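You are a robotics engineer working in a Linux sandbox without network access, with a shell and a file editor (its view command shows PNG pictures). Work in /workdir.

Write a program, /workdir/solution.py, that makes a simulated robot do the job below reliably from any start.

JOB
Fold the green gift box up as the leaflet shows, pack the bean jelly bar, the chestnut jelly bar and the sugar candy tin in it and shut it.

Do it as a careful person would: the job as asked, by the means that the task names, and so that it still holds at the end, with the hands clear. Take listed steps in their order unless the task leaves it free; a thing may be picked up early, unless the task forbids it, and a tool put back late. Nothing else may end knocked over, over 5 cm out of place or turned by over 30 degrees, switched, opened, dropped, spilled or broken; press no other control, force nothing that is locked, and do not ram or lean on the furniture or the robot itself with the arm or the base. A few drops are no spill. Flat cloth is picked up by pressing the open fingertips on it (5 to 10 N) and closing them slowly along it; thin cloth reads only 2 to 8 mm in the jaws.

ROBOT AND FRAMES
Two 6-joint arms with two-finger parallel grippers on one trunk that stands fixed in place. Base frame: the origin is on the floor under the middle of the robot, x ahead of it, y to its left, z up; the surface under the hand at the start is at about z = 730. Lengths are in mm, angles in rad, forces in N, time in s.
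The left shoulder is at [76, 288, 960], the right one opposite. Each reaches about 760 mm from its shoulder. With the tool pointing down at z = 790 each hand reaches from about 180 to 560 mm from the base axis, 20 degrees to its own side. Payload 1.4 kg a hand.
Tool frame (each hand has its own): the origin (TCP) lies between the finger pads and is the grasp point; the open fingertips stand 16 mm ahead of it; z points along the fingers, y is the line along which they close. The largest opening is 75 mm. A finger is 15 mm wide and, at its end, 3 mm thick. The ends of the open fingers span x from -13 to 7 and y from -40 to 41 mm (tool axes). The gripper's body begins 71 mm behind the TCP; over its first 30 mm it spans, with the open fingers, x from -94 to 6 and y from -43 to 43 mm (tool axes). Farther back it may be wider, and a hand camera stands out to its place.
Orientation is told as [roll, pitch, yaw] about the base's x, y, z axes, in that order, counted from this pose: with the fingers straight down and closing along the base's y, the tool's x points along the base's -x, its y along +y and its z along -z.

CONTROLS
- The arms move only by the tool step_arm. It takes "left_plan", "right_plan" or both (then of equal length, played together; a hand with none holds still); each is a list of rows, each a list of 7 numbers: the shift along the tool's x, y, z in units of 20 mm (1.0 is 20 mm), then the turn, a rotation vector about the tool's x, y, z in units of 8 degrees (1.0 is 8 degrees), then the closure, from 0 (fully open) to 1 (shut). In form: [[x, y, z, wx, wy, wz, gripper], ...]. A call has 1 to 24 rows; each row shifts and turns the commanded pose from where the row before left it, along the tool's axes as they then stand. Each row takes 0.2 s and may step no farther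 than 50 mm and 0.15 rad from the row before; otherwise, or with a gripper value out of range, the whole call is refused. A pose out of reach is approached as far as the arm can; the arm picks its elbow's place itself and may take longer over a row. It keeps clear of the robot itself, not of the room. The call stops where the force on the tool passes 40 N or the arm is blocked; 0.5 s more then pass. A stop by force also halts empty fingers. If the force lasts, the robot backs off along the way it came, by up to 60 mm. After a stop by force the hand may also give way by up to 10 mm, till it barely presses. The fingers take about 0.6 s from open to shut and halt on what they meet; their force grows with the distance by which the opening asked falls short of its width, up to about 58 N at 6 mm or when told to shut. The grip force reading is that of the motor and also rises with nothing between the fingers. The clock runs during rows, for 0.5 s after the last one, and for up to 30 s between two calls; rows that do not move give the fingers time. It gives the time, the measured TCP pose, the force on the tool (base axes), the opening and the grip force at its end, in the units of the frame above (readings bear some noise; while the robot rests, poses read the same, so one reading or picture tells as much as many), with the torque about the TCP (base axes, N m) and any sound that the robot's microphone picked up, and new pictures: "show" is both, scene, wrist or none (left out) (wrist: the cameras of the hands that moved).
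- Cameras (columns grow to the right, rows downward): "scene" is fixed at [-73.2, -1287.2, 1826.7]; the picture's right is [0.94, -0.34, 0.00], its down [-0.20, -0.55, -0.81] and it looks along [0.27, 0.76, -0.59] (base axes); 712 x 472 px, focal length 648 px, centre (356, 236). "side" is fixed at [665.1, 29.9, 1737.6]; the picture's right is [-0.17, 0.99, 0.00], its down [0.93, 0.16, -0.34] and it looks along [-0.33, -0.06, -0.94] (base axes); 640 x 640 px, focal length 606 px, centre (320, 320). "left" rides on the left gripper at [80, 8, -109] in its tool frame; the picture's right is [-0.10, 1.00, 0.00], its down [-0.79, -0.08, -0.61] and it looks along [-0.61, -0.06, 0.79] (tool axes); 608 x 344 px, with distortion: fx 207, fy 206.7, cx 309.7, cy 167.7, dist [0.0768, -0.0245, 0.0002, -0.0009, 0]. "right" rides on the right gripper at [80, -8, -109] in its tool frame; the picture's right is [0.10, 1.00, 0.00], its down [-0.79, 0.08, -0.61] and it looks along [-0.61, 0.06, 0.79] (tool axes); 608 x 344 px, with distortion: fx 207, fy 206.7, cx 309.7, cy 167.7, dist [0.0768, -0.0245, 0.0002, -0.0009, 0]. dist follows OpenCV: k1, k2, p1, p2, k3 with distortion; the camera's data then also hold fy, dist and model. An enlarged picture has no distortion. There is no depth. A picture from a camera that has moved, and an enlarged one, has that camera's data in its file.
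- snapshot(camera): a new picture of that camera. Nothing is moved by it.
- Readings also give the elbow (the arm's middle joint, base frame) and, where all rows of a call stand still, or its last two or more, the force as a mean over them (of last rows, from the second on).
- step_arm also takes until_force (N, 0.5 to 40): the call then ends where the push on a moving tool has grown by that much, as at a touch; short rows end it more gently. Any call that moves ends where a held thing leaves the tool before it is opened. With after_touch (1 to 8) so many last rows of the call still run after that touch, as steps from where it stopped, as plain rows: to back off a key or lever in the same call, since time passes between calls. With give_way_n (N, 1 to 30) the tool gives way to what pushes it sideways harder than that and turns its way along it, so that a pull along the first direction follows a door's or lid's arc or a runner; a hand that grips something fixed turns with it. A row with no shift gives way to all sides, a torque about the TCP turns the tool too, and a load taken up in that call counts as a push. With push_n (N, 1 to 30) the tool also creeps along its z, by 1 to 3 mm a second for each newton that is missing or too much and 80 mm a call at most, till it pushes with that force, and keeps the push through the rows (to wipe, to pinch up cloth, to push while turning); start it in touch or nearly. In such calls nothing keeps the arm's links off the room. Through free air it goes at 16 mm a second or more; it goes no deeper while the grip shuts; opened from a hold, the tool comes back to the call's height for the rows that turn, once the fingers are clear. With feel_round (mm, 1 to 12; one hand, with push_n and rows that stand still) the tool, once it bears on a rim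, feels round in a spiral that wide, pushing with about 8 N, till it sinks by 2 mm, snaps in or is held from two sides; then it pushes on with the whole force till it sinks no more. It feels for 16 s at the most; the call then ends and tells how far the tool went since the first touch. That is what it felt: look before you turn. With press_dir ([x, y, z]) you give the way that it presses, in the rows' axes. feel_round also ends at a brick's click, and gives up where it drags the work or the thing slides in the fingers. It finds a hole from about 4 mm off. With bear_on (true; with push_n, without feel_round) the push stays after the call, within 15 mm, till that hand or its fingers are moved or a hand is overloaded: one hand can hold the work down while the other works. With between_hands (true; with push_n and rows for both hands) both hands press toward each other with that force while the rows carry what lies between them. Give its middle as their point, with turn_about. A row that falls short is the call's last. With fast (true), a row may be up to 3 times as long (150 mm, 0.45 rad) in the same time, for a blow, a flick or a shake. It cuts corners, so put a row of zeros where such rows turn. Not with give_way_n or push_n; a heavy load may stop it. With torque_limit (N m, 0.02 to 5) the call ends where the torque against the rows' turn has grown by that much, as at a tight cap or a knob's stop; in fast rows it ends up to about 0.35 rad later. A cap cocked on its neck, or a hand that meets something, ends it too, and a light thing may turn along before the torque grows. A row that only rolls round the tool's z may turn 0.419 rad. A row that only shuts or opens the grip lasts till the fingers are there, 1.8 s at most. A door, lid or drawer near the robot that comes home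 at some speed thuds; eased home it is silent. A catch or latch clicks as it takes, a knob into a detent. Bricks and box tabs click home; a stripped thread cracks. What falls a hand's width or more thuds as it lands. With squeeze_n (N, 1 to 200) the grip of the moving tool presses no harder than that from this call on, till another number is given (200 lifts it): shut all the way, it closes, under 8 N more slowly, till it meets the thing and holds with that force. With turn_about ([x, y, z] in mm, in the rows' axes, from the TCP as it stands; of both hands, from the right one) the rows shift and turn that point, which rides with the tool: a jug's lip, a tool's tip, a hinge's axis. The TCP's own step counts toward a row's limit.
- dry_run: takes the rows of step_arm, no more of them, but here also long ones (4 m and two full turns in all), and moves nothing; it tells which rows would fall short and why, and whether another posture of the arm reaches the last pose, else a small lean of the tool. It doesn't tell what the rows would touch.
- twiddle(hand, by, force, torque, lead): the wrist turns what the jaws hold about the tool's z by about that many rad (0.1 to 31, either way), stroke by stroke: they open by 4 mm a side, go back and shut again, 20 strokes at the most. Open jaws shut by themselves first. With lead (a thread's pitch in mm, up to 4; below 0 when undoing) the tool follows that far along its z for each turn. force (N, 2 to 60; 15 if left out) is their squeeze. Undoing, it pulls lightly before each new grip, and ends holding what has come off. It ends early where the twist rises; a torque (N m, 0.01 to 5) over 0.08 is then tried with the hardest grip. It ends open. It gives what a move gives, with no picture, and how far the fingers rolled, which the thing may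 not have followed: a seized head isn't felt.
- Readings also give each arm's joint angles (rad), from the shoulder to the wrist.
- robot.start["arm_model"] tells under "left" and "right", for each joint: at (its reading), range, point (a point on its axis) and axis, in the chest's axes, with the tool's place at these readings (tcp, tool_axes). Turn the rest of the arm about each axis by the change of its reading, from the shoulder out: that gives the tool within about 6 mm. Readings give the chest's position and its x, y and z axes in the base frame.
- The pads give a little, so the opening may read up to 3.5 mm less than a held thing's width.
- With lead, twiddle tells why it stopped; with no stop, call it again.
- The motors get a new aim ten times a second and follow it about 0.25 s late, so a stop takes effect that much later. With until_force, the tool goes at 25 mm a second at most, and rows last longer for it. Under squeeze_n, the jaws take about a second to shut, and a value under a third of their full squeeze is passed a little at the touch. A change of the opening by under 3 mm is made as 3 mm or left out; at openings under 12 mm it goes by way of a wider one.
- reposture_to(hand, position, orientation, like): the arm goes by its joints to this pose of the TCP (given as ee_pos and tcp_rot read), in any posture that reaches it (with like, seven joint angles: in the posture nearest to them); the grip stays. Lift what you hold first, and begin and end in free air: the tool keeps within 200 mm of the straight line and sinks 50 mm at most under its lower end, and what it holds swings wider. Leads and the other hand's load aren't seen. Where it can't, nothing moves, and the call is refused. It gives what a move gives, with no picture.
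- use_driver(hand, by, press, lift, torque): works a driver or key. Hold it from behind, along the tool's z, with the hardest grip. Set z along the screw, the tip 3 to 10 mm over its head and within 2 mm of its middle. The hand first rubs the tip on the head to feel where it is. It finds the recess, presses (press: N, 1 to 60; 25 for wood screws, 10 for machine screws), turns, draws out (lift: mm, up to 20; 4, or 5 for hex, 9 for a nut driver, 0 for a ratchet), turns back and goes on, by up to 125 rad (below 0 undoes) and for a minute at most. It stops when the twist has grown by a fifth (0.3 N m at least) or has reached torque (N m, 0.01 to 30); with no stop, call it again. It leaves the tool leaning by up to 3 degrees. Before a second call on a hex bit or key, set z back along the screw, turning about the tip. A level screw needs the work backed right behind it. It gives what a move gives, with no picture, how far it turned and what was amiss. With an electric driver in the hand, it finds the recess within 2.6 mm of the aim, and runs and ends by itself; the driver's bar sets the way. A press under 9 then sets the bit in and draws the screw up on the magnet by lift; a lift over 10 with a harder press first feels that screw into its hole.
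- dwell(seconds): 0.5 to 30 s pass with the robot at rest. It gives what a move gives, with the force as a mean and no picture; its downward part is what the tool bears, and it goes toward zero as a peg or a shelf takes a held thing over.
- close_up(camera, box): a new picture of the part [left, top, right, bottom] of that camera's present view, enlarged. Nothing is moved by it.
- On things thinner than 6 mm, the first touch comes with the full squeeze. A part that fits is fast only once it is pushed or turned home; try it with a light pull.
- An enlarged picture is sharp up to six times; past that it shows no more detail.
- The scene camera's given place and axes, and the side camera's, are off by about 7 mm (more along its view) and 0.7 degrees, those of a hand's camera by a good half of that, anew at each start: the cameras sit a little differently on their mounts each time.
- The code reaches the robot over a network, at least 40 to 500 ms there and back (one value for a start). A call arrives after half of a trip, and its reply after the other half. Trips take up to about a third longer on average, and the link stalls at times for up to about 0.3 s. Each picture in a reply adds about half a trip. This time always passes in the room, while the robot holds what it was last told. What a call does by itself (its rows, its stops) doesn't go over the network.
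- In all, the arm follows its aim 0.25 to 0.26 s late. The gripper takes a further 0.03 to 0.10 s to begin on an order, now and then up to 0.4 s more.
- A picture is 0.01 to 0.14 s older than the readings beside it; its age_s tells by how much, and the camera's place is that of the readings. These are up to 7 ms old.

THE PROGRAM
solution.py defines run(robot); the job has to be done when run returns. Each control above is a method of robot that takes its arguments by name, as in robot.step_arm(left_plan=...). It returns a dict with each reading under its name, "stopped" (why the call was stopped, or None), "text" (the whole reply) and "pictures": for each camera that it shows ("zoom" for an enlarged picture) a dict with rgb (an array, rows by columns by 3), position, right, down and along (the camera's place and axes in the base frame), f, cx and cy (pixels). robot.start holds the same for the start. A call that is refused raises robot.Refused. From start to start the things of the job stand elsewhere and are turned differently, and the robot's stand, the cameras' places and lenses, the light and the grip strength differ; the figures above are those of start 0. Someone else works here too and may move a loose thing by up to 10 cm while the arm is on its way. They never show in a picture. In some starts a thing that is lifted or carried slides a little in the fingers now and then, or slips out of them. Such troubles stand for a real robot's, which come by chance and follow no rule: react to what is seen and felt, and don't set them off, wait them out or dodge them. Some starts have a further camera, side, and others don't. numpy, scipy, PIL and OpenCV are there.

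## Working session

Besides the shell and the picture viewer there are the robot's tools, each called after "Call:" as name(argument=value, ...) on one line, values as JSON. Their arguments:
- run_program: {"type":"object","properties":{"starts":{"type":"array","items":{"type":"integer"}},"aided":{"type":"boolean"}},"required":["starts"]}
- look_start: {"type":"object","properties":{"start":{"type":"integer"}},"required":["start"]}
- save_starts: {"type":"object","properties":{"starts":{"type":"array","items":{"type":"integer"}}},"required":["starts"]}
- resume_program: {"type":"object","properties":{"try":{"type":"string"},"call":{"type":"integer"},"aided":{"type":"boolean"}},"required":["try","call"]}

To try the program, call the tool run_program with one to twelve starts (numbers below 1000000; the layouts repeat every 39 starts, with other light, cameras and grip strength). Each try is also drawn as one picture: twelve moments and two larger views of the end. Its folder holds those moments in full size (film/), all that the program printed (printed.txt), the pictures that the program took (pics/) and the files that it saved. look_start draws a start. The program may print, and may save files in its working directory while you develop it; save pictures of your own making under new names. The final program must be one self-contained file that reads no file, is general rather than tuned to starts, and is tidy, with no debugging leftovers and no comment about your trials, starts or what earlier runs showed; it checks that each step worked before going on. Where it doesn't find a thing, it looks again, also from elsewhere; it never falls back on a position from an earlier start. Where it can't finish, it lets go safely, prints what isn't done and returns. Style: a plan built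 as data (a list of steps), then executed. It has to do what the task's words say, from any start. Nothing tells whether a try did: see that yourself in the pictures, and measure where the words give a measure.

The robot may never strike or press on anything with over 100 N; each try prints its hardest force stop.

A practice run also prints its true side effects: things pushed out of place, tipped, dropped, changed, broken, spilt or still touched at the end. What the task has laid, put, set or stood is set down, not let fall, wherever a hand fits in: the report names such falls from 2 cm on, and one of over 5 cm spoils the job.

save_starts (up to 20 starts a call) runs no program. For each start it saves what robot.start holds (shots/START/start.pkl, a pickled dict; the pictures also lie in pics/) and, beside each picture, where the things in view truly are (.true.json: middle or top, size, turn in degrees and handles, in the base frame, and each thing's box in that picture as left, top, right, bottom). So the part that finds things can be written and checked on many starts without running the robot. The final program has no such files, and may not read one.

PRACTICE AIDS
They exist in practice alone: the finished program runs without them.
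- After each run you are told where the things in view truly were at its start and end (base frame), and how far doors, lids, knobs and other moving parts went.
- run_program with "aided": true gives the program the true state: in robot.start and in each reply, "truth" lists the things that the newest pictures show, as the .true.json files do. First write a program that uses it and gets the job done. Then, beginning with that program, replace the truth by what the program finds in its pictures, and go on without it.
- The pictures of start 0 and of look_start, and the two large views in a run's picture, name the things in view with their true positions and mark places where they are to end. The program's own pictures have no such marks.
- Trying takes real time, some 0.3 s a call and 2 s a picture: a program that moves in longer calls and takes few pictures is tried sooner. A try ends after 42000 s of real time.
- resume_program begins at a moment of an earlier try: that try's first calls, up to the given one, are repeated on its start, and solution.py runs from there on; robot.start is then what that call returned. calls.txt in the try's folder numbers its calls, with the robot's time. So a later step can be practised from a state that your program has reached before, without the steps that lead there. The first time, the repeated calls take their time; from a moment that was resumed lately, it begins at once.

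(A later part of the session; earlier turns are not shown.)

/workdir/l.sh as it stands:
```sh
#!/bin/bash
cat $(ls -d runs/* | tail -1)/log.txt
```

Call:
resume_program(try="051_start17", call=123, aided=true)

```text
start 17: the program ran to its end; ended at 539 s after 84 calls; force stops 0; side effects: none; picture: runs/052_start17/film.png
truly, at the start (base frame, mm): green gift box middle [393.0, 41.0, 731.0], turned -78.0 degrees; bean jelly bar middle [400.0, 340.0, 739.0], turned -83.0 degrees; green gift box inside top [394.0, 41.0, 733.0], turned -78.0 degrees; chestnut jelly bar middle [511.0, 240.0, 739.0], turned -125.0 degrees; sugar candy tin middle [324.0, -154.0, 739.0], turned -108.0 degrees; green gift box inner wall middle [268.0, 15.0, 731.0], turned to -0.0 degrees (shut 90.0, open 0.0); green gift box wall top middle [291.0, 20.0, 731.0], turned to -0.0 degrees (shut 90.0, open 0.0); green gift box front wall middle [315.0, 25.0, 731.0], turned to -0.0 degrees (shut 90.0, open 0.0); green gift box right front ear middle [333.0, -75.0, 731.0], turned to -0.0 degrees (shut 90.0, open 0.0); green gift box left side middle [372.0, 141.0, 731.0], turned to 0.0 degrees (shut 90.0, open 0.0); green gift box left back ear middle [450.0, 157.0, 731.0], turned to 0.0 degrees (shut 90.0, open 0.0); green gift box left front ear middle [293.0, 124.0, 731.0], turned to -0.0 degrees (shut 90.0, open 0.0); green gift box right side middle [413.0, -59.0, 731.0], turned to 0.0 degrees (shut 90.0, open 0.0); green gift box left lid wing middle [528.0, 162.0, 731.0], turned to 0.0 degrees (shut 90.0, open 0.0); green gift box back wall middle [471.0, 57.0, 731.0], turned to -0.0 degrees (shut 90.0, open 0.0); green gift box right back ear middle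 [491.0, -43.0, 731.0], turned to 0.0 degrees (shut 90.0, open 0.0)
truly, at the end (base frame, mm): green gift box middle [400.0, 77.0, 732.0], turned -167.0 degrees; bean jelly bar middle [400.0, 340.0, 739.0], turned -83.0 degrees; green gift box inside top [401.0, 75.0, 733.0], turned -167.0 degrees; chestnut jelly bar middle [511.0, 240.0, 739.0], turned -125.0 degrees; sugar candy tin middle [312.0, -158.0, 739.0], turned -107.0 degrees; green gift box wall top middle [387.0, 132.0, 774.0], turned to 70.3 degrees (shut 90.0, open 0.0); green gift box inner wall middle [388.0, 128.0, 755.0], turned to 107.2 degrees (shut 90.0, open 0.0); green gift box front wall middle [387.0, 135.0, 752.0], turned to 89.6 degrees (shut 90.0, open 0.0); green gift box right back ear middle [357.0, 4.0, 752.0], turned to 76.6 degrees (shut 90.0, open 0.0); green gift box left back ear middle [471.0, 36.0, 753.0], turned to 89.5 degrees (shut 90.0, open 0.0); green gift box right front ear middle [333.0, 118.0, 752.0], turned to 89.5 degrees (shut 90.0, open 0.0); green gift box back wall middle [419.0, -1.0, 732.0], turned to -0.0 degrees (shut 90.0, open 0.0); green gift box lid middle [436.0, -73.0, 732.0], turned to 0.1 degrees (shut 90.0, open 0.0); green gift box left side middle [480.0, 96.0, 752.0], turned to 88.1 degrees (shut 90.0, open 0.0); green gift box right side middle [321.0, 58.0, 752.0], turned to 89.0 degrees (shut 90.0, open 0.0); green gift box right lid wing middle [347.0, -97.0, 732.0], turned to 1.4 degrees (shut 90.0, open 0.0)
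truly, parts that move: green gift box inner wall turns from 90 (shut) to 0 (open) degrees: -0 at the start, -0 to 108.9 on the way, 107.2 at the end; green gift box wall top turns from 90 (shut) to 0 (open) degrees: -0 at the start, -0 to 87.4 on the way, 70.3 at the end; green gift box front wall turns from 90 (shut) to 0 (open) degrees: -0 at the start, -0 to 90 on the way, 89.6 at the end; green gift box right front ear turns from 90 (shut) to 0 (open) degrees: -0 at the start, -29.4 to 143.7 on the way, 89.5 at the end; green gift box left side turns from 90 (shut) to 0 (open) degrees: 0 at the start, 0 to 143.8 on the way, 88.1 at the end; green gift box left back ear turns from 90 (shut) to 0 (open) degrees: 0 at the start, -22 to 151.8 on the way, 89.5 at the end; green gift box left front ear turns from 90 (shut) to 0 (open) degrees: -0 at the start, -22 to 148.8 on the way, 89.5 at the end; green gift box right side turns from 90 (shut) to 0 (open) degrees: 0 at the start, 0 to 146.8 on the way, 89 at the end
```

```bash
cd /workdir && ./l.sh | grep -v posture | awk '/ck fw/{f=1} f||!/ at /'
```

```text
  look 133 hit 500/75 box [385.4  75.8 729.9] [ -0.1  -0.  -75.9] ([400.0, 75.0, 732.0], -76.0, 0) LS80(78) LFE87(88) LBE-8(-9) RS87(87) RFE2(-14) RBE4(-14)
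  look 143 hit 533/64 box [386.2  75.9 729.7] [ -0.1  -0.1 -75.9] ([400.0, 75.0, 732.0], -76.0, 0) LS79(78) LFE87(88) LBE-9(-9) RS83(82) RFE84(85) RBE5(-14) RW3
  look 153 hit 527/60 box [385.5  75.4 729.7] [ -0.1  -0.1 -76.1] ([400.0, 75.0, 732.0], -76.0, 0) LS79(77) LFE87(88) LBE88(90) RS82(82) RFE83(85) RBE6(-14)
  look 163 hit 558/54 box [385.7  75.6 729.6] [ -0.   -0.1 -76. ] ([400.0, 75.0, 732.0], -76.0, 0) LS78(77) LFE87(88) LBE88(90) RS82(82) RFE83(85) RBE85(86) RW3
== ck ears 163 t 423.4
  look 174 hit 558/53 box [385.6  74.2 729.7] [ -0.1   0.  -76.7] ([400.0, 74.0, 732.0], -76.0, 0) FW10(12) LS79(77) LFE87(87) LBE88(90) RS88(88) RFE83(84) RBE81(77) RW3
  look 183 hit 569/42 box [386.3  75.4 729.7] [ -0.   -0.  -76.6] ([401.0, 75.0, 732.0], -76.0, 0) FW11(12) LS87(86) LFE87(87) LBE88(90) RS88(88) RFE84(84) RBE78(77) RW3
== ck fw 183 t 483.7
    187 left at [-28.3  -1.   42.1] aim [-26.1  -0.   46.3] F [0.5 0.1 2.7] gap 39.8
  zoom 189 ([401.0, 75.0, 731.0], -76.0, 0) LFE89 LBE90 LS88 RBE77 FW83 RS88 WT87 IW12 RFE89
    190 left at [-51.9  -1.   69.7] aim [-49.4  -0.   69.2] F [ 0.4  0.6 -0.1] gap 28.5
  zoom 191 ([401.0, 75.0, 731.0], -76.0, 0) LFE88 LBE90 LS86 RBE77 FW71 RS88 WT57 IW3 RFE88
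   !! 192 stopped in row 23 (left hand): the held thing left the tool; the commanded pose is now the measured one
    193 left at [-37.1  -1.3   7. ] aim [-36.6  -0.    9.3] F [-0.6 -1.9 -2. ] gap 24.2
  zoom 194 ([401.0, 74.0, 732.0], -77.0, 0) LFE89 LBE90 LS88 RBE77 FW88 RS89 WT76 IW82 RFE89
    198 left at [-53.4  -0.7   8.2] aim [-52.6  -0.    9.3] F [1.  0.3 0.1] gap 8.6
  zoom 199 ([401.0, 75.0, 732.0], -77.0, 0) LFE90 LBE90 LS88 RBE77 FW90 RS89 WT71 IW109 RFE90
    200 left at [-54.2  -1.3   2.3] aim [-52.6  -0.    9.3] F [ 0.7  1.3 13.5] gap 8.6
  zoom 201 ([401.0, 76.0, 732.0], -77.0, 0) LFE90 LBE90 LS88 RBE77 FW90 RS89 WT72 IW108 RFE90
    202 left at [-55.4   0.1  41.9] aim [-53.1  -0.   44.3] F [ 0.8  0.8 17.5] gap 0.0
  zoom 203 ([400.0, 77.0, 732.0], -77.0, 0) LFE90 LBE90 LS88 RBE77 FW90 RS89 WT70 IW107 RFE90
  look 207 hit 402/32 box [385.7  77.3 729.8] [  0.1   0.  -76.7] ([400.0, 77.0, 732.0], -77.0, 0) FW89(90) WT90(70) IW90(107) LS89(88) LFE87(90) LBE88(90) RS90(89) RFE84(90) RBE76(77) RW3(1)
== ck roll 207 t 538.2
```

```bash
cd /workdir; ls; wc -l src/*; cat mk.sh l.sh w.sh
```

```text
__pycache__
dev
l.sh
mk.sh
mont.py
pics
runs
shots
solution.py
src
start0
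tmp
topview.py
v.sh
w.sh
   90 src/a_geom.py
  145 src/b_arm.py
  108 src/c_blank.py
  268 src/d_vision.py
  187 src/e_rig.py
  249 src/f_job.py
 1047 total
#!/bin/bash
# mk.sh dev/xN.py [ck.pkl]
{ cat src/[a-y]_*.py dev/harness.py; python3 - "$2" <<'PY'
import sys,base64,zlib,pickle
f=sys.argv[1]
print('CK=',repr(base64.b64encode(zlib.compress(open(f,'rb').read())) if f else None))
if f: print('resume at',f.split('/')[1],pickle.load(open(f,'rb'))[0],file=sys.stderr)
PY
cat $1; } > solution.py; python3 -m py_compile solution.py
#!/bin/bash
cat $(ls -d runs/* | tail -1)/log.txt
#!/bin/bash
# w.sh cols width n1 n2 ... : montage of look_N.jpg of the latest run (or $R)
d=${R:-$(ls -d runs/* | tail -1)}; c=$1; w=$2; shift; shift
python3 - $d $c $w "$@" <<'PY'
import sys,glob,cv2,numpy as np
d,c,w=sys.argv[1],int(sys.argv[2]),int(sys.argv[3])
fs=[f'{d}/look_{int(n):03d}.jpg' for n in sys.argv[4:]] or sorted(glob.glob(d+'/look_*.jpg'))
ims=[]
for f in fs:
    i=cv2.imread(f);ims+=np.hsplit(i,i.shape[1]//816) if i.shape[1]%816==0 else [i]
ims=[cv2.resize(i,(w,int(w*.69)),interpolation=cv2.INTER_AREA) for i in ims]
while len(ims)%c: ims.append(ims[0]*0)
cv2.imwrite('tmp/a.png',np.vstack([np.hstack(ims[i:i+c]) for i in range(0,len(ims),c)]))
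PY
```

```bash
cd /workdir; cat src/a_geom.py src/b_arm.py src/c_blank.py
```

```text
import re
from collections import namedtuple
from functools import lru_cache
from itertools import product

import cv2
import numpy as np
from scipy.optimize import least_squares
from scipy.spatial import cKDTree
from scipy.spatial.transform import Rotation

# ---------------------------------------------------------------- geometry

TABLE = 730.0
HANDS = {"left": 1, "right": -1}
DOWN = np.diag([-1.0, 1.0, -1.0])
UP = np.array([0.0, 0.0, 1.0])


def vec(*values):
    return np.array(values, float)


def unit(v):
    return v / np.linalg.norm(v, axis=-1, keepdims=True)


def turn(rotation):
    return cv2.Rodrigues(np.array(rotation, float))[0]


def rotvec(matrix):
    return cv2.Rodrigues(np.ascontiguousarray(matrix))[0].ravel()


def rx(deg):
    return turn([np.radians(deg), 0, 0])


def ry(deg):
    return turn([0, np.radians(deg), 0])


def rz(deg):
    return turn([0, 0, np.radians(deg)])


def wrap(deg, period=360.0):
    return (deg + period / 2) % period - period / 2


def frame(p=(0, 0, 0), R=np.eye(3)):
    T = np.eye(4)
    T[:3, :3], T[:3, 3] = R, p
    return T


def inverse(T):
    return frame(-T[:3, :3].T @ T[:3, 3], T[:3, :3].T)


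def carry(T, points):
    return np.asarray(points, float) @ T[:3, :3].T + T[:3, 3]


def about(point, R):
    return frame(point - R @ point, R)


def yaw_of(T):
    return np.degrees(np.arctan2(T[1, 0], T[0, 0]))


def on_table(x, y, yaw=0.0):
    return frame((x, y, TABLE), rz(yaw))


def level(T):
    return on_table(*T[:2, 3], yaw_of(T))


def inside(polygon, points):
    """Which of the plane points lie within the polygon."""
    a, b = polygon, np.roll(polygon, -1, 0)
    x, y = points[:, :1], points[:, 1:2]
    spans = (a[:, 1] > y) != (b[:, 1] > y)
    cross = a[:, 0] + (y - a[:, 1]) * (b[:, 0] - a[:, 0]) / (b[:, 1] - a[:, 1] + 1e-12)
    return (spans & (x < cross)).sum(1) % 2 == 1


# ---------------------------------------------------------------- the arms

UPPER_ARM, FOREARM, WRIST, BEND = 264.0, 252.24, 74.0, np.radians(13.76)
TOOL = vec(44, 0, 166.3)
JOINT_LOW = np.radians([-140, -86, 25, -84, -84, -114])
JOINT_HIGH = np.radians([140, 116, 170, 84, 84, 114])
CHEST_FRONT, CHEST_BOTTOM = 185.0, 810.0
SHOULDER_TORQUE = 6200.0  # N mm; with more, the shoulder lags so far that the arm counts as blocked
STIFFNESS = vec(80, 80, 80, 10, 10, 10) * 1000.0


def arm_chain(hand, q):
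    """The tool's frame, and a point on each joint's axis with that axis."""
    heading = turn([0, 0, q[0]])
    pitch = q[1] + q[2] + q[3]
    along = lambda angle: heading @ vec(np.sin(angle), 0, np.cos(angle))
    foot = vec(60, 300 * HANDS[hand], 960)
    shoulder = foot + 20 * heading[:, 0]
    elbow = shoulder + UPPER_ARM * along(q[1])
    cuff = elbow + FOREARM * along(q[1] + q[2] - BEND)
    wrist = cuff + WRIST * along(pitch)
    R4 = heading @ turn([0, pitch - np.pi, 0])
    R5 = R4 @ turn([q[4], 0, 0])
    R = R5 @ turn([0, 0, q[5]]) @ DOWN
    points = np.array([foot, shoulder, elbow, cuff, wrist, wrist])
    axes = np.array([heading[:, 2], heading[:, 1], heading[:, 1], heading[:, 1], R4[:, 0], R5[:, 2]])
    return frame(wrist + R @ TOOL, R), points, axes


def forward(hand, q):
    return arm_chain(hand, q)[0]


def backward(hand, T):
    w = carry(T, -TOOL) - vec(60, 300 * HANDS[hand], 960)
    heading = np.arctan2(w[1], w[0])
    pitch, q4, q5 = Rotation.from_matrix(turn([0, 0, -heading]) @ T[:3, :3] @ DOWN).as_euler("YXZ")
    pitch += np.pi
    r, z = np.hypot(w[0], w[1]) - 20 - WRIST * np.sin(pitch), w[2] - WRIST * np.cos(pitch)
    elbow = np.arccos(np.clip((r * r + z * z - UPPER_ARM ** 2 - FOREARM ** 2) / (2 * UPPER_ARM * FOREARM), -1, 1))
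    shoulder = np.arctan2(r, z) - np.arctan2(FOREARM * np.sin(elbow), UPPER_ARM + FOREARM * np.cos(elbow))
    return vec(heading, shoulder, elbow + BEND, pitch - shoulder - elbow - BEND, q4, q5)


SAG = np.radians([0, 0.07, 0.04, 0.35, 0.4, 0])
PLAY = np.radians([0, 0, 0, 0.09, 0.06, 0])
FRICTION = np.radians([0.1, 0.27, 0.22, 0.09, 0.14, 0.15])
TIP = vec(1, 0, 16)
JAWS = 75.0


def droop(hand, q):
    """How far the links hang beyond their motors under their own weight."""
    T, points, axes = arm_chain(hand, q)
    centres = np.vstack([(points[1:4] + points[2:5]) / 2, carry(T, [(-44, 0, -150), (-40, 0, -90)])])
    levers = centres[:, None] - points
    torques = (axes[:, 1] * levers[..., 0] - axes[:, 0] * levers[..., 1]) * np.tri(5, 6, 1)
    torque = vec(1.2, 0.9, 0.45, 0.35, 0.6) @ torques * 0.00981
    return SAG * (torque - vec(0, 8.5, 4.2, 0, 0, 0)) + PLAY * np.tanh(torque / 0.05)


def read_frame(reply, hand):
    return frame(reply[hand + "_ee_pos"], Rotation.from_euler("xyz", reply[hand + "_tcp_rot"]).as_matrix() @ DOWN)


def camera_frame(picture):
    axes = np.array([picture["right"], picture["down"], picture["along"]]).T
    return frame(picture["position"], Rotation.from_matrix(axes).as_matrix())


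def corners(xs, ys, zs):
    return np.array([(x, y, z) for x in xs for y in ys for z in zs], float)


HAND_RIM = np.vstack([corners((-94, 7), (-44, 44), (-101, -62)), corners((-75, -13), (-31, 31), (-200, -140)),
                      corners((95,), (-20, 20), (-135, -95))])


def hand_pieces(gap):
    """The gripper as convex pieces, in tool axes."""
    sections = [((-5, 7), 3, 17), ((-24, 7), 8, -11), ((-60, 7), 26, -52), ((-90, 7), 29, -74)]
    pieces = [corners((-94, 7), (-44, 44), (-101, -62)), corners((-75, -13), (-31, 31), (-200, -101))]
    for s in (-1, 1):
        rings = [corners(xs, (s * gap / 2, s * (gap / 2 + thick)), [z]) for xs, thick, z in sections]
        pieces += [np.vstack(pair) for pair in zip(rings, rings[1:])]
    return pieces


CAMERA_PIECES = [corners((68, 95), (-20, 20), (-128, -98)), corners((-20, 70), (-8, 8), (-150, -125))]


@lru_cache(maxsize=None)
def hand_cloud(gap):
    """Points all through the gripper and its camera, in tool axes."""
    t = np.linspace(0, 1, 7)[:, None, None, None]
    points = np.vstack([(p[:, None] * t + p * (1 - t)).reshape(-1, 3) for p in hand_pieces(gap) + CAMERA_PIECES])
    return points[np.unique(np.round(points / 7), axis=0, return_index=True)[1]]


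BALL = unit(np.delete(corners(*[(-1, 0, 1)] * 3), 13, 0))


def arm_cloud(hand, q):
    """Points over the links and the wrist's motors."""
    _, (_, shoulder, elbow, cuff, wrist, _), axes = arm_chain(hand, q)
    balls = [(centre, 53) for end in (shoulder, cuff) for centre in np.linspace(elbow, end, 9)] + [(elbow, 64)]
    balls += [(centre, 40) for centre in np.linspace(wrist, wrist + 68 * axes[4], 3)]
    return np.vstack([centre + radius * BALL for centre, radius in balls])


class Arm:
    """One arm, with the errors that lie between its readings and the truth."""

    def __init__(self, hand, reply):
        self.hand = hand
        self.errors = np.zeros(15)  # joint offsets, shift of the foot, shift and turn of the camera
        self.command = read_frame(reply, hand)
        self.read_mount = inverse(self.command) @ camera_frame(reply["pictures"][hand])
        self.heading = np.zeros(6)
        self.adrift = True

    def tool(self, q, errors=None):
        e = self.errors if errors is None else errors
        return frame(e[6:9]) @ forward(self.hand, q + e[:6] + droop(self.hand, q))

    def mount(self, errors=None):
        e = self.errors if errors is None else errors
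        return self.read_mount @ frame(e[9:12], turn(e[12:15]))

    def motors(self, T, force=np.zeros(3), point=TIP):
        """The motor angles that bring the tool to T and make it push with that force at that point."""
        q = backward(self.hand, frame(-self.errors[6:9]) @ T)
        reached, points, axes = arm_chain(self.hand, q)
        torque = np.cross(axes, carry(reached, point) - points) @ force
        q = q - self.errors[:6]
        return q - droop(self.hand, q) + torque * (1 / STIFFNESS + SAG / 1000)

    def room(self, T, force=np.zeros(3), point=TIP):
        """How many degrees the joints are from their limits at T, or how many mm the hand is from the chest."""
        q = np.array([self.motors(T), self.motors(T, force, point)])
        rim = carry(T, HAND_RIM)
        chest = np.maximum(rim[:, 0] - CHEST_FRONT, CHEST_BOTTOM - rim[:, 2])
        return min(np.degrees(np.minimum(q - JOINT_LOW, JOINT_HIGH - q)).min(), chest.min())


# ---------------------------------------------------------------- the blank
# Box frame: origin on the table under the middle of the floor panel, u toward the lid, v to the left.

CARD = 3.0


def mirrored(half):
    return half + [(u, -v) for u, v in reversed(half)]


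def blank_panels():
    """name -> (parent, point on the crease, axis about which it folds up, outline)"""
    panels = {
        "floor": (None, (0, 0), (0, 1), mirrored([(-59.1, 81.5), (59.2, 81.5)])),
        "front wall": ("floor", (-59.1, 0), (0, 1), mirrored([(-100, 83), (-59.1, 83)])),
        "wall top": ("front wall", (-100, 0), (0, 1), mirrored([(-106.9, 78.8), (-100, 79.2)])),
        "inner wall": ("wall top", (-106.9, 0), (0, 1), mirrored(
            [(-146.3, 27), (-149.3, 30), (-149.3, 60), (-146.3, 63.5), (-146.3, 75.7), (-106.9, 78.8)])),
        "back wall": ("floor", (59.2, 0), (0, -1), mirrored([(59.2, 81.5), (100, 81.5)])),
        "lid": ("back wall", (100, 0), (0, -1), mirrored([(100, 77), (208.7, 77)])),
        "lid flap": ("lid", (208.7, 0), (0, -1), mirrored([(208.7, 72.2), (241.3, 60.8)])),
    }
    for name, s in HANDS.items():
        pairs = {
            " side": ("floor", (0, 81.5), (s, 0), [(-55.8, 81.5), (-55.8, 122.7), (55.8, 122.7), (55.8, 81.5)]),
            " front ear": (name + " side", (-55.8, 100), (0, 1),
                           [(-55.8, 84.8), (-109, 84.8), (-109, 110.2), (-89.8, 120.5), (-55.8, 120.5)]),
            " back ear": (name + " side", (55.8, 100), (0, -1),
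                          [(55.8, 120.5), (84.4, 120.5), (103.9, 110.3), (103.9, 84.8), (55.8, 84.8)]),
            " lid wing": ("lid", (150, 77), (s, 0),
                          [(107.3, 77), (108, 83.2), (111.2, 88.5), (119.5, 96.8), (130.2, 103.7),
                           (142.8, 110), (189, 110), (202.4, 77)]),
        }
        for part, (parent, (u, v), axis, outline) in pairs.items():
            panels[name + part] = (parent, (u, s * v), axis, [(a, s * b) for a, b in outline])
    return {name: (parent, vec(*point, CARD / 2), vec(*axis, 0), np.array(outline, float))
            for name, (parent, point, axis, outline) in panels.items()}


PANELS = blank_panels()
NAMES = list(PANELS)
CREASES = NAMES[1:]


def lineage(name):
    return [] if name == "floor" else [name] + lineage(PANELS[name][0])


def panel_frames(box, folds):
    """Where each panel's flat coordinates lie, given the box's frame and the folds in degrees."""
    frames = {"floor": box}
    for name in CREASES:
        parent, point, axis, _ = PANELS[name]
        frames[name] = frames[parent] @ about(point, turn(axis * np.radians(folds[name])))
    return frames


def cut_edges(spacing=3.0):
    """Points along the cut edges of the blank: their panels, flat places and outward normals."""
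    owners, places, normals = [], [], []
    for index, name in enumerate(NAMES):
        outline = PANELS[name][3]
        for a, b in zip(outline, np.roll(outline, -1, 0)):
            count = int(np.linalg.norm(b - a) / spacing)
            if count < 2:
                continue
            points = a + np.outer((np.arange(count) + 0.5) / count, b - a)
            normal = unit(vec(a[1] - b[1], b[0] - a[0]))
            if inside(outline, (a + b)[None] / 2 + 0.5 * normal)[0]:
                normal = -normal
            cut = ~np.any([inside(panel[3], points + 0.5 * normal) for panel in PANELS.values()], 0)
            owners += [index] * cut.sum()
            places += list(points[cut])
            normals += [normal] * cut.sum()
    return np.array(owners), np.array(places), np.array(normals)


EDGE_PANEL, EDGE_PLACE, EDGE_NORMAL = cut_edges()
MIDDLE = vec(46, 0, 0)


def blank_cloud(box, folds):
    """Points all over the card."""
    grid = corners(np.arange(-148, 242, 6), np.arange(-120, 121, 6), [CARD / 2])
    return np.vstack([carry(T, grid[inside(PANELS[name][3], grid[:, :2])]) for name, T in panel_frames(box, folds).items()])


def between(start, goal):
    """Poses of the flat blank as its middle goes straight from one pose to the other and it turns evenly."""
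    a, b, twist = carry(start, MIDDLE), carry(goal, MIDDLE), wrap(yaw_of(goal) - yaw_of(start))
    count = 2 + int(max(abs(twist) / 8, np.linalg.norm(b - a) / 25))
    return [frame(a + (b - a) * t, rz(yaw_of(start) + twist * t)) @ frame(-MIDDLE) for t in np.linspace(0, 1, count)]


def slide_spots(poses):
    """A spot on the blank for each hand that stays within its reach, and apart from the other, in all poses."""
    spots = corners(np.arange(-130, 231, 20), np.arange(-100, 101, 20), [CARD])
    spots = spots[np.any([inside(panel[3], spots[:, :2]) for panel in PANELS.values()], 0)
                  & (np.linalg.norm(spots[:, None, :2] - EDGE_PLACE, axis=2).min(1) > 14)]
    places = np.array([carry(pose, spots)[:, :2] for pose in poses])
    ease = [np.minimum(500 - np.linalg.norm(places - (30, 245 * s), axis=2), places[..., 0] - 280).min(0)
            for s in HANDS.values()]
    apart = (places[:, :, None, 1] - places[:, None, :, 1]).min(0) - 70
    span = np.linalg.norm(spots[:, None] - spots, axis=2)
    score = np.minimum(np.minimum(ease[0][:, None], ease[1]), np.minimum(apart, 30)) + np.minimum(span, 230) / 4
    return spots[list(np.unravel_index(score.argmax(), score.shape))]
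```

```bash
cd /workdir; cat src/d_vision.py
```

```text
# ---------------------------------------------------------------- seeing the blank

class View:
    """A picture freed of distortion, with its camera's frame and the part of it that shows the room."""

    def __init__(self, picture):
        rgb = picture["rgb"]
        self.focal = vec(picture["f"], picture.get("fy") or picture["f"])
        self.centre = vec(picture["cx"], picture["cy"])
        self.camera = camera_frame(picture)
        self.clear = np.ones(rgb.shape[:2], np.float32)
        if picture.get("dist") is not None:
            K = np.vstack([np.c_[np.diag(self.focal), self.centre], [0, 0, 1]])
            maps = cv2.initUndistortRectifyMap(K, vec(*picture["dist"]), None, K, rgb.shape[1::-1], cv2.CV_32FC1)
            rgb, self.clear = (cv2.remap(image, *maps, cv2.INTER_LINEAR) for image in (rgb, self.clear))
        self.clear = cv2.erode(self.clear, np.ones((5, 5), np.uint8), borderValue=0)
        self.rgb = cv2.GaussianBlur(rgb.astype(np.float32), (0, 0), 0.7)
        self.excess = self.rgb[..., 1] - self.rgb[..., 0]
        self.green = self.excess / (self.rgb[..., 1] + self.rgb[..., 0] + 12)
        self.doubt = vec(0.7, 0.7, 0.7, 0.003, 0.003, 0.003)

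    def project(self, points):
        return points[..., :2] / np.maximum(points[..., 2:], 5) * self.focal + self.centre

    def pixels(self, points):
        return self.project(carry(inverse(self.camera), points))

    def rays(self, pixels):
        return np.c_[(pixels - self.centre) / self.focal, np.ones(len(pixels))]

    def hide(self, piece, margin):
        """Mask a convex thing, given by its corners in the base frame."""
        points = carry(inverse(self.camera), piece)
        if points[:, 2].max() > 5:
            hull = cv2.convexHull(self.project(points).astype(np.int32))
            cv2.fillConvexPoly(self.clear, hull, 0)
            cv2.polylines(self.clear, [hull], True, 0, 2 * margin)


def sample(image, pixels):
    grid = pixels.astype(np.float32).reshape(len(pixels), -1, 2)
    values = cv2.remap(image, grid[..., 0], grid[..., 1], cv2.INTER_LINEAR)
    return values.reshape(pixels.shape[:-1] + image.shape[2:])


def card_depth(frames, rays):
    """The depth of the nearest green face along each ray; frames are in camera axes."""
    depth = np.full(len(rays), np.inf)
    for name, T in frames.items():
        eye, directions = inverse(T)[:3, 3], rays @ T[:3, :3]
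        reach = ((CARD if eye[2] > CARD / 2 else 0) - eye[2]) / (directions[:, 2] + 1e-12)
        hit = (reach > 0) & inside(PANELS[name][3], eye[:2] + reach[:, None] * directions[:, :2])
        depth = np.where(hit, np.minimum(depth, reach), depth)
    return depth


Edges = namedtuple("Edges", "panel point normal offset found")


def match_edges(view, camera, frames, reach, chosen=slice(None)):
    """For each cut edge that should show, how many pixels off it the green ends."""
    frames = {name: inverse(camera) @ T for name, T in frames.items()}
    panel = EDGE_PANEL[chosen]
    stack = np.array([frames[name] for name in NAMES])[panel]
    R, origin = stack[:, :3, :3], stack[:, :3, 3]
    upper = -(R[:, :, 2] * origin).sum(1) > CARD / 2
    point = np.einsum("nij,nj->ni", R, np.c_[EDGE_PLACE[chosen], upper * CARD]) + origin
    outward = np.einsum("nij,nj->ni", R[:, :, :2], EDGE_NORMAL[chosen])
    facing = R[:, :, 2] * np.where(upper, 1, -1)[:, None]
    pixel = view.project(point)
    normal = unit((view.project(point + np.cross(outward, facing)) - pixel)[:, ::-1] * (1, -1) + 1e-9)
    breadth = ((view.project(point + outward) - pixel) * normal).sum(1)
    normal *= np.sign(breadth)[:, None]
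    rim = ((view.project(point - CARD * facing) - pixel) * normal).sum(1)
    beyond = card_depth(frames, view.rays(pixel + 3.5 * normal))
    shows = ((point[:, 2] > 20) & (np.abs(breadth) > 0.15)
             & (np.minimum(sample(view.clear, pixel - 3 * normal), sample(view.clear, pixel + 3 * normal)) > 0.99)
             & (card_depth(frames, view.rays(pixel)) > point[:, 2] - 1)
             & (np.isinf(beyond) | (rim > 1.5) & (beyond > point[:, 2] + 8)))
    steps = np.arange(-reach - 2, reach + 2.1, 0.5)
    line = pixel[:, None] + steps[:, None] * normal[:, None]
    excess, green, clear = (sample(image, line) for image in (view.excess, view.green, view.clear))
    drop = excess[:, 2:-6] - excess[:, 6:-2]
    ends = ((green[:, :-8] > 0.13) & (np.minimum(green[:, 6:-2], green[:, 8:]) < 0.65 * green[:, :-8])
            & (drop > 3) & (np.minimum(clear[:, :-8], clear[:, 8:]) > 0.99))
    ends = ends[:, 1:-1] & (drop[:, 1:-1] >= np.maximum(drop[:, :-2], drop[:, 2:]))
    steps = steps[5:-5]
    rows, best = np.arange(len(ends)), np.where(ends, np.abs(steps), np.inf).argmin(1)
    a, b, c = (drop[rows, best + k] for k in range(3))
    offset = steps[best] + 0.25 * (a - c) / np.minimum(a - 2 * b + c, -1e-6)
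    return Edges(*(values[shows] for values in (panel, point, normal, offset, ends[rows, best])))


CARRIED_BY = np.array([[crease in lineage(name) for crease in CREASES] for name in NAMES])
Fit = namedtuple("Fit", "box folds cameras weights hits misses")


def fit_blank(views, box, folds, box_doubt, fold_doubt, reaches):
    """Fit the box's place, its folds and small camera errors to the edges in the views."""
    doubt = np.concatenate([box_doubt, np.radians(fold_doubt)] + [view.doubt for view in views])
    change = np.zeros(len(doubt))

    def state():
        moved = frame(box[:3, 3] + change[:3], turn(change[3:6]) @ box[:3, :3])
        bent = {name: folds[name] + np.degrees(d) for name, d in zip(CREASES, change[6:20])}
        return moved, bent, [view.camera @ frame(d[:3], turn(d[3:]))
                             for view, d in zip(views, change[20:].reshape(-1, 6))]

    for reach in reaches:
        moved, bent, cameras = state()
        frames = panel_frames(moved, bent)
        pivots = np.array([carry(frames[name], PANELS[name][1]) for name in CREASES])
        axes = np.array([frames[name][:3, :3] @ PANELS[name][2] for name in CREASES])
        matches = [match_edges(view, camera, frames, reach) for view, camera in zip(views, cameras)]
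        blocks = []
        for k, (view, camera, edges) in enumerate(zip(views, cameras, matches)):
            point = edges.point[edges.found]
            slope = edges.normal[edges.found] * view.focal / point[:, 2:]
            slope = np.c_[slope, -(slope * point[:, :2]).sum(1) / point[:, 2]]
            place, pull = carry(camera, point), slope @ camera[:3, :3].T
            block = np.zeros((len(point), len(change)))
            block[:, :6] = np.c_[pull, np.cross(place - moved[:3, 3], pull)]
            block[:, 6:20] = ((np.cross(axes, place[:, None] - pivots) * pull[:, None]).sum(2)
                              * CARRIED_BY[edges.panel[edges.found]])
            block[:, 20 + 6 * k:26 + 6 * k] = -np.c_[slope, np.cross(point, slope)]
            blocks.append(block)
        J, offset = np.vstack(blocks), np.concatenate([edges.offset[edges.found] for edges in matches])
        step, scale = np.zeros(len(change)), max(0.5, reach / 5)
        for spread in (4 * scale, 2 * scale, scale, scale):
            weight = 0.1 / (spread ** 2 + (offset - J @ step) ** 2)
            weights = J.T @ (J * weight[:, None])
            step = np.linalg.solve(weights + np.diag(doubt ** -2), J.T @ (weight * offset) - change / doubt ** 2)
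        change += step
    panel = np.concatenate([edges.panel for edges in matches])
    close = np.concatenate([edges.found & (np.abs(edges.offset) < 1.2) for edges in matches])
    hits, misses = (np.bincount(panel[which], minlength=len(NAMES)) for which in (close, ~close))
    return Fit(*state(), weights, hits, misses)


def scan_fold(views, box, folds, crease, angles):
    """The angle of one crease at which the edges that it carries agree best with the views."""
    chosen = CARRIED_BY[EDGE_PANEL, CREASES.index(crease)]
    scores = []
    for angle in angles:
        frames = panel_frames(box, {**folds, crease: angle})
        matches = [match_edges(view, view.camera, frames, 4, chosen) for view in views]
        scores.append(sum(np.where(m.found, 1 - np.abs(m.offset) / 3, -0.5).sum() for m in matches))
    return float(angles[int(np.argmax(scores))])


# ---------------------------------------------------------------- calibration

FINGER_BACK = [(11, 3.9), (5, 4.8), (-2, 6.2), (-10, 7.7), (-20, 11.7), (-30, 16.0), (-40, 20.3), (-48, 23.5)]


def finger_marks(arm, views):
    """Rays to the outline of the open fingers, with the tool points and directions that they measure."""
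    image = np.mean([view.rgb[..., 1] + view.excess for view in views], 0)
    marks = [(vec(6, s * (JAWS / 2 + thick), z), vec(0, s, 0)) for s in (-1, 1) for z, thick in FINGER_BACK]
    marks += [(vec(5, s * (JAWS / 2 + 1.5), 17.3), vec(0, 0, 1)) for s in (-1, 1)]
    steps, found = np.arange(-7, 7, 0.1), []
    for point, direction in marks:
        line = views[0].project(carry(inverse(arm.mount()), point + steps[:, None] * direction))
        profile = cv2.GaussianBlur(sample(image, line), (1, 0), sigmaX=0.1, sigmaY=4).ravel()
        found.append((point, line[5 + np.argmax(profile[10:] - profile[:-10])], direction))
    return found


def calibrate(arms, sightings, box, marks):
    """Find both arms' errors and the box's place from camera poses measured against the flat blank."""
    doubt = np.r_[np.radians([1, 0.7, 0.8, 4, 2.5, 2.5]), 20, 8, 8, 4, 4, 4, np.radians([0.3] * 3)]
    doubt = np.r_[doubt, doubt, 100, 100, 1]

    def placed(x):
        return frame(box[:3, 3] + (x[30], x[31], 0), turn([0, 0, x[32]]) @ box[:3, :3])

    def residuals(x):
        errors = dict(zip(HANDS, (x[:15], x[15:30])))
        parts = []
        for view, relative, root in sightings:
            arm, e = arms[view.hand], errors[view.hand]
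            slip = inverse(placed(x) @ relative) @ arm.tool(view.joints, e) @ arm.mount(e)
            parts.append(root @ np.r_[slip[:3, 3], rotvec(slip[:3, :3])])
        for view, found in marks:
            to_camera = inverse(arms[view.hand].mount(errors[view.hand]))
            point, pixel, direction = (np.array(column) for column in zip(*found))
            along = np.where(direction[:, 2:] > 0, (0, 1, 0), (0, 0, -1) + 0.35 * direction)
            seen = view.project(carry(to_camera, point))
            normal = unit((view.project(carry(to_camera, point + along)) - seen)[:, ::-1] * (1, -1))
            parts.append(((pixel - seen) * normal).sum(1) / 0.4)
        return np.concatenate(parts + [x / doubt])

    start = np.r_[arms["left"].errors, arms["right"].errors, 0, 0, 0]
    result = least_squares(residuals, start, x_scale=doubt, loss="soft_l1", f_scale=2, max_nfev=30)
    arms["left"].errors, arms["right"].errors = result.x[:15], result.x[15:30]
    misfit = np.linalg.norm(result.fun[:6 * len(sightings)].reshape(-1, 6), axis=1)
    return placed(result.x), misfit


# ---------------------------------------------------------------- the table from above

CELL = 4.0
MAP_X, MAP_Y = np.meshgrid(np.arange(40, 1000, CELL), np.arange(-620, 800, CELL), indexing="ij")
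FLAT = dict.fromkeys(CREASES, 0.0)
FIXED = np.full(20, 1e-5)


def from_above(view, image, height):
    """An image of the view laid out on a level plane over the table."""
    points = carry(inverse(view.camera), np.dstack([MAP_X, MAP_Y, np.full_like(MAP_X, TABLE + height)]))
    return sample(image, np.where(points[..., 2:] > 20, view.project(points), -9))


def search_blank(view, folds=FLAT):
    """The likeliest places of the blank, folded like that, in one view, best first."""
    seen = from_above(view, np.where(view.green > 0.13, 1, -1).astype(np.float32) * view.clear, CARD)
    if seen.max() <= 0:
        return []
    sight = vec(np.median(MAP_X[seen > 0]), np.median(MAP_Y[seen > 0]), TABLE) - view.camera[:3, 3]
    outlines = [carry(T, np.pad(PANELS[name][3], ((0, 0), (0, 1)))) for name, T in panel_frames(frame(), folds).items()]
    half, places = 66, []
    seen = np.pad(seen, half)
    for yaw in range(0, 360, 6):
        shape = np.zeros((2 * half + 1,) * 2, np.float32)
        for points in outlines:
            outline = ((points @ rz(yaw).T)[:, :2] - points[:, 2:] * sight[:2] / sight[2]) / CELL + half
            cv2.fillPoly(shape, [np.round(outline[:, ::-1]).astype(np.int32)], 1)
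        scores = cv2.matchTemplate(seen, 2 * shape - cv2.dilate(shape, np.ones((11, 11))), cv2.TM_CCORR)
        cell = np.unravel_index(scores.argmax(), scores.shape)
        places.append((scores[cell], frame((MAP_X[cell], MAP_Y[cell], TABLE), rz(yaw))))
    peaks = [place for k, place in enumerate(places) if place[0] >= max(places[k - 1][0], places[k - 59][0])]
    return [box for _, box in sorted(peaks, key=lambda place: -place[0])[:3]]


def sight_blank(view, boxes):
    """The camera's pose against the flat blank and that pose's weight, or None where no guess fits."""
    view.doubt = vec(20, 20, 20, 0.08, 0.08, 0.08)
    reaches = (30, 24, 20, 16, 12, 8, 6, 4, 3, 3)
    fit = max((fit_blank([view], box, FLAT, FIXED[:6], FIXED[6:], reaches) for box in boxes),
              key=lambda fit: fit.hits.sum() - fit.misses.sum())
    if fit.hits.sum() < max(70, 4 * fit.misses.sum()):
        return None
    spread = np.linalg.inv(fit.weights[20:, 20:] + np.diag(view.doubt ** -2)) + np.diag([0.4 ** 2] * 3 + [0.002 ** 2] * 3)
    return view, inverse(fit.box) @ fit.cameras[0], np.linalg.cholesky(np.linalg.inv(spread)).T


def trusted(fit):
    return fit.hits.sum() > max(40, 1.8 * fit.misses.sum())


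def track_blank(views, box, folds, loose):
    """Fit the blank where it was, else near there, else wherever the first view shows its shape."""
    def attempt(box, wide):
        bent = dict(folds)
        if wide:
            box = fit_blank(views, box, bent, vec(30, 30, 0.1, 1e-3, 1e-3, 0.3), np.ones(len(CREASES)), (30, 24, 18, 12, 8, 5)).box
        for crease, (low, high) in loose.items():
            bent[crease] = scan_fold(views, box, bent, crease, np.arange(low, high + 1, 4))
        return fit_blank(views, box, bent, vec(6, 6, 0.5, 0.004, 0.004, 0.06), np.full(len(CREASES), 4.0), (10, 7, 5, 3, 3))

    fits = [attempt(level(box), False)]
    if fits[0].hits.sum() < 4 * fits[0].misses.sum():
        fits.append(attempt(level(box), True))
    if not any(map(trusted, fits)):
        fits += [attempt(guess, True) for guess in search_blank(views[0], folds)]
    return max(fits, key=lambda fit: fit.hits.sum() - fit.misses.sum())
```

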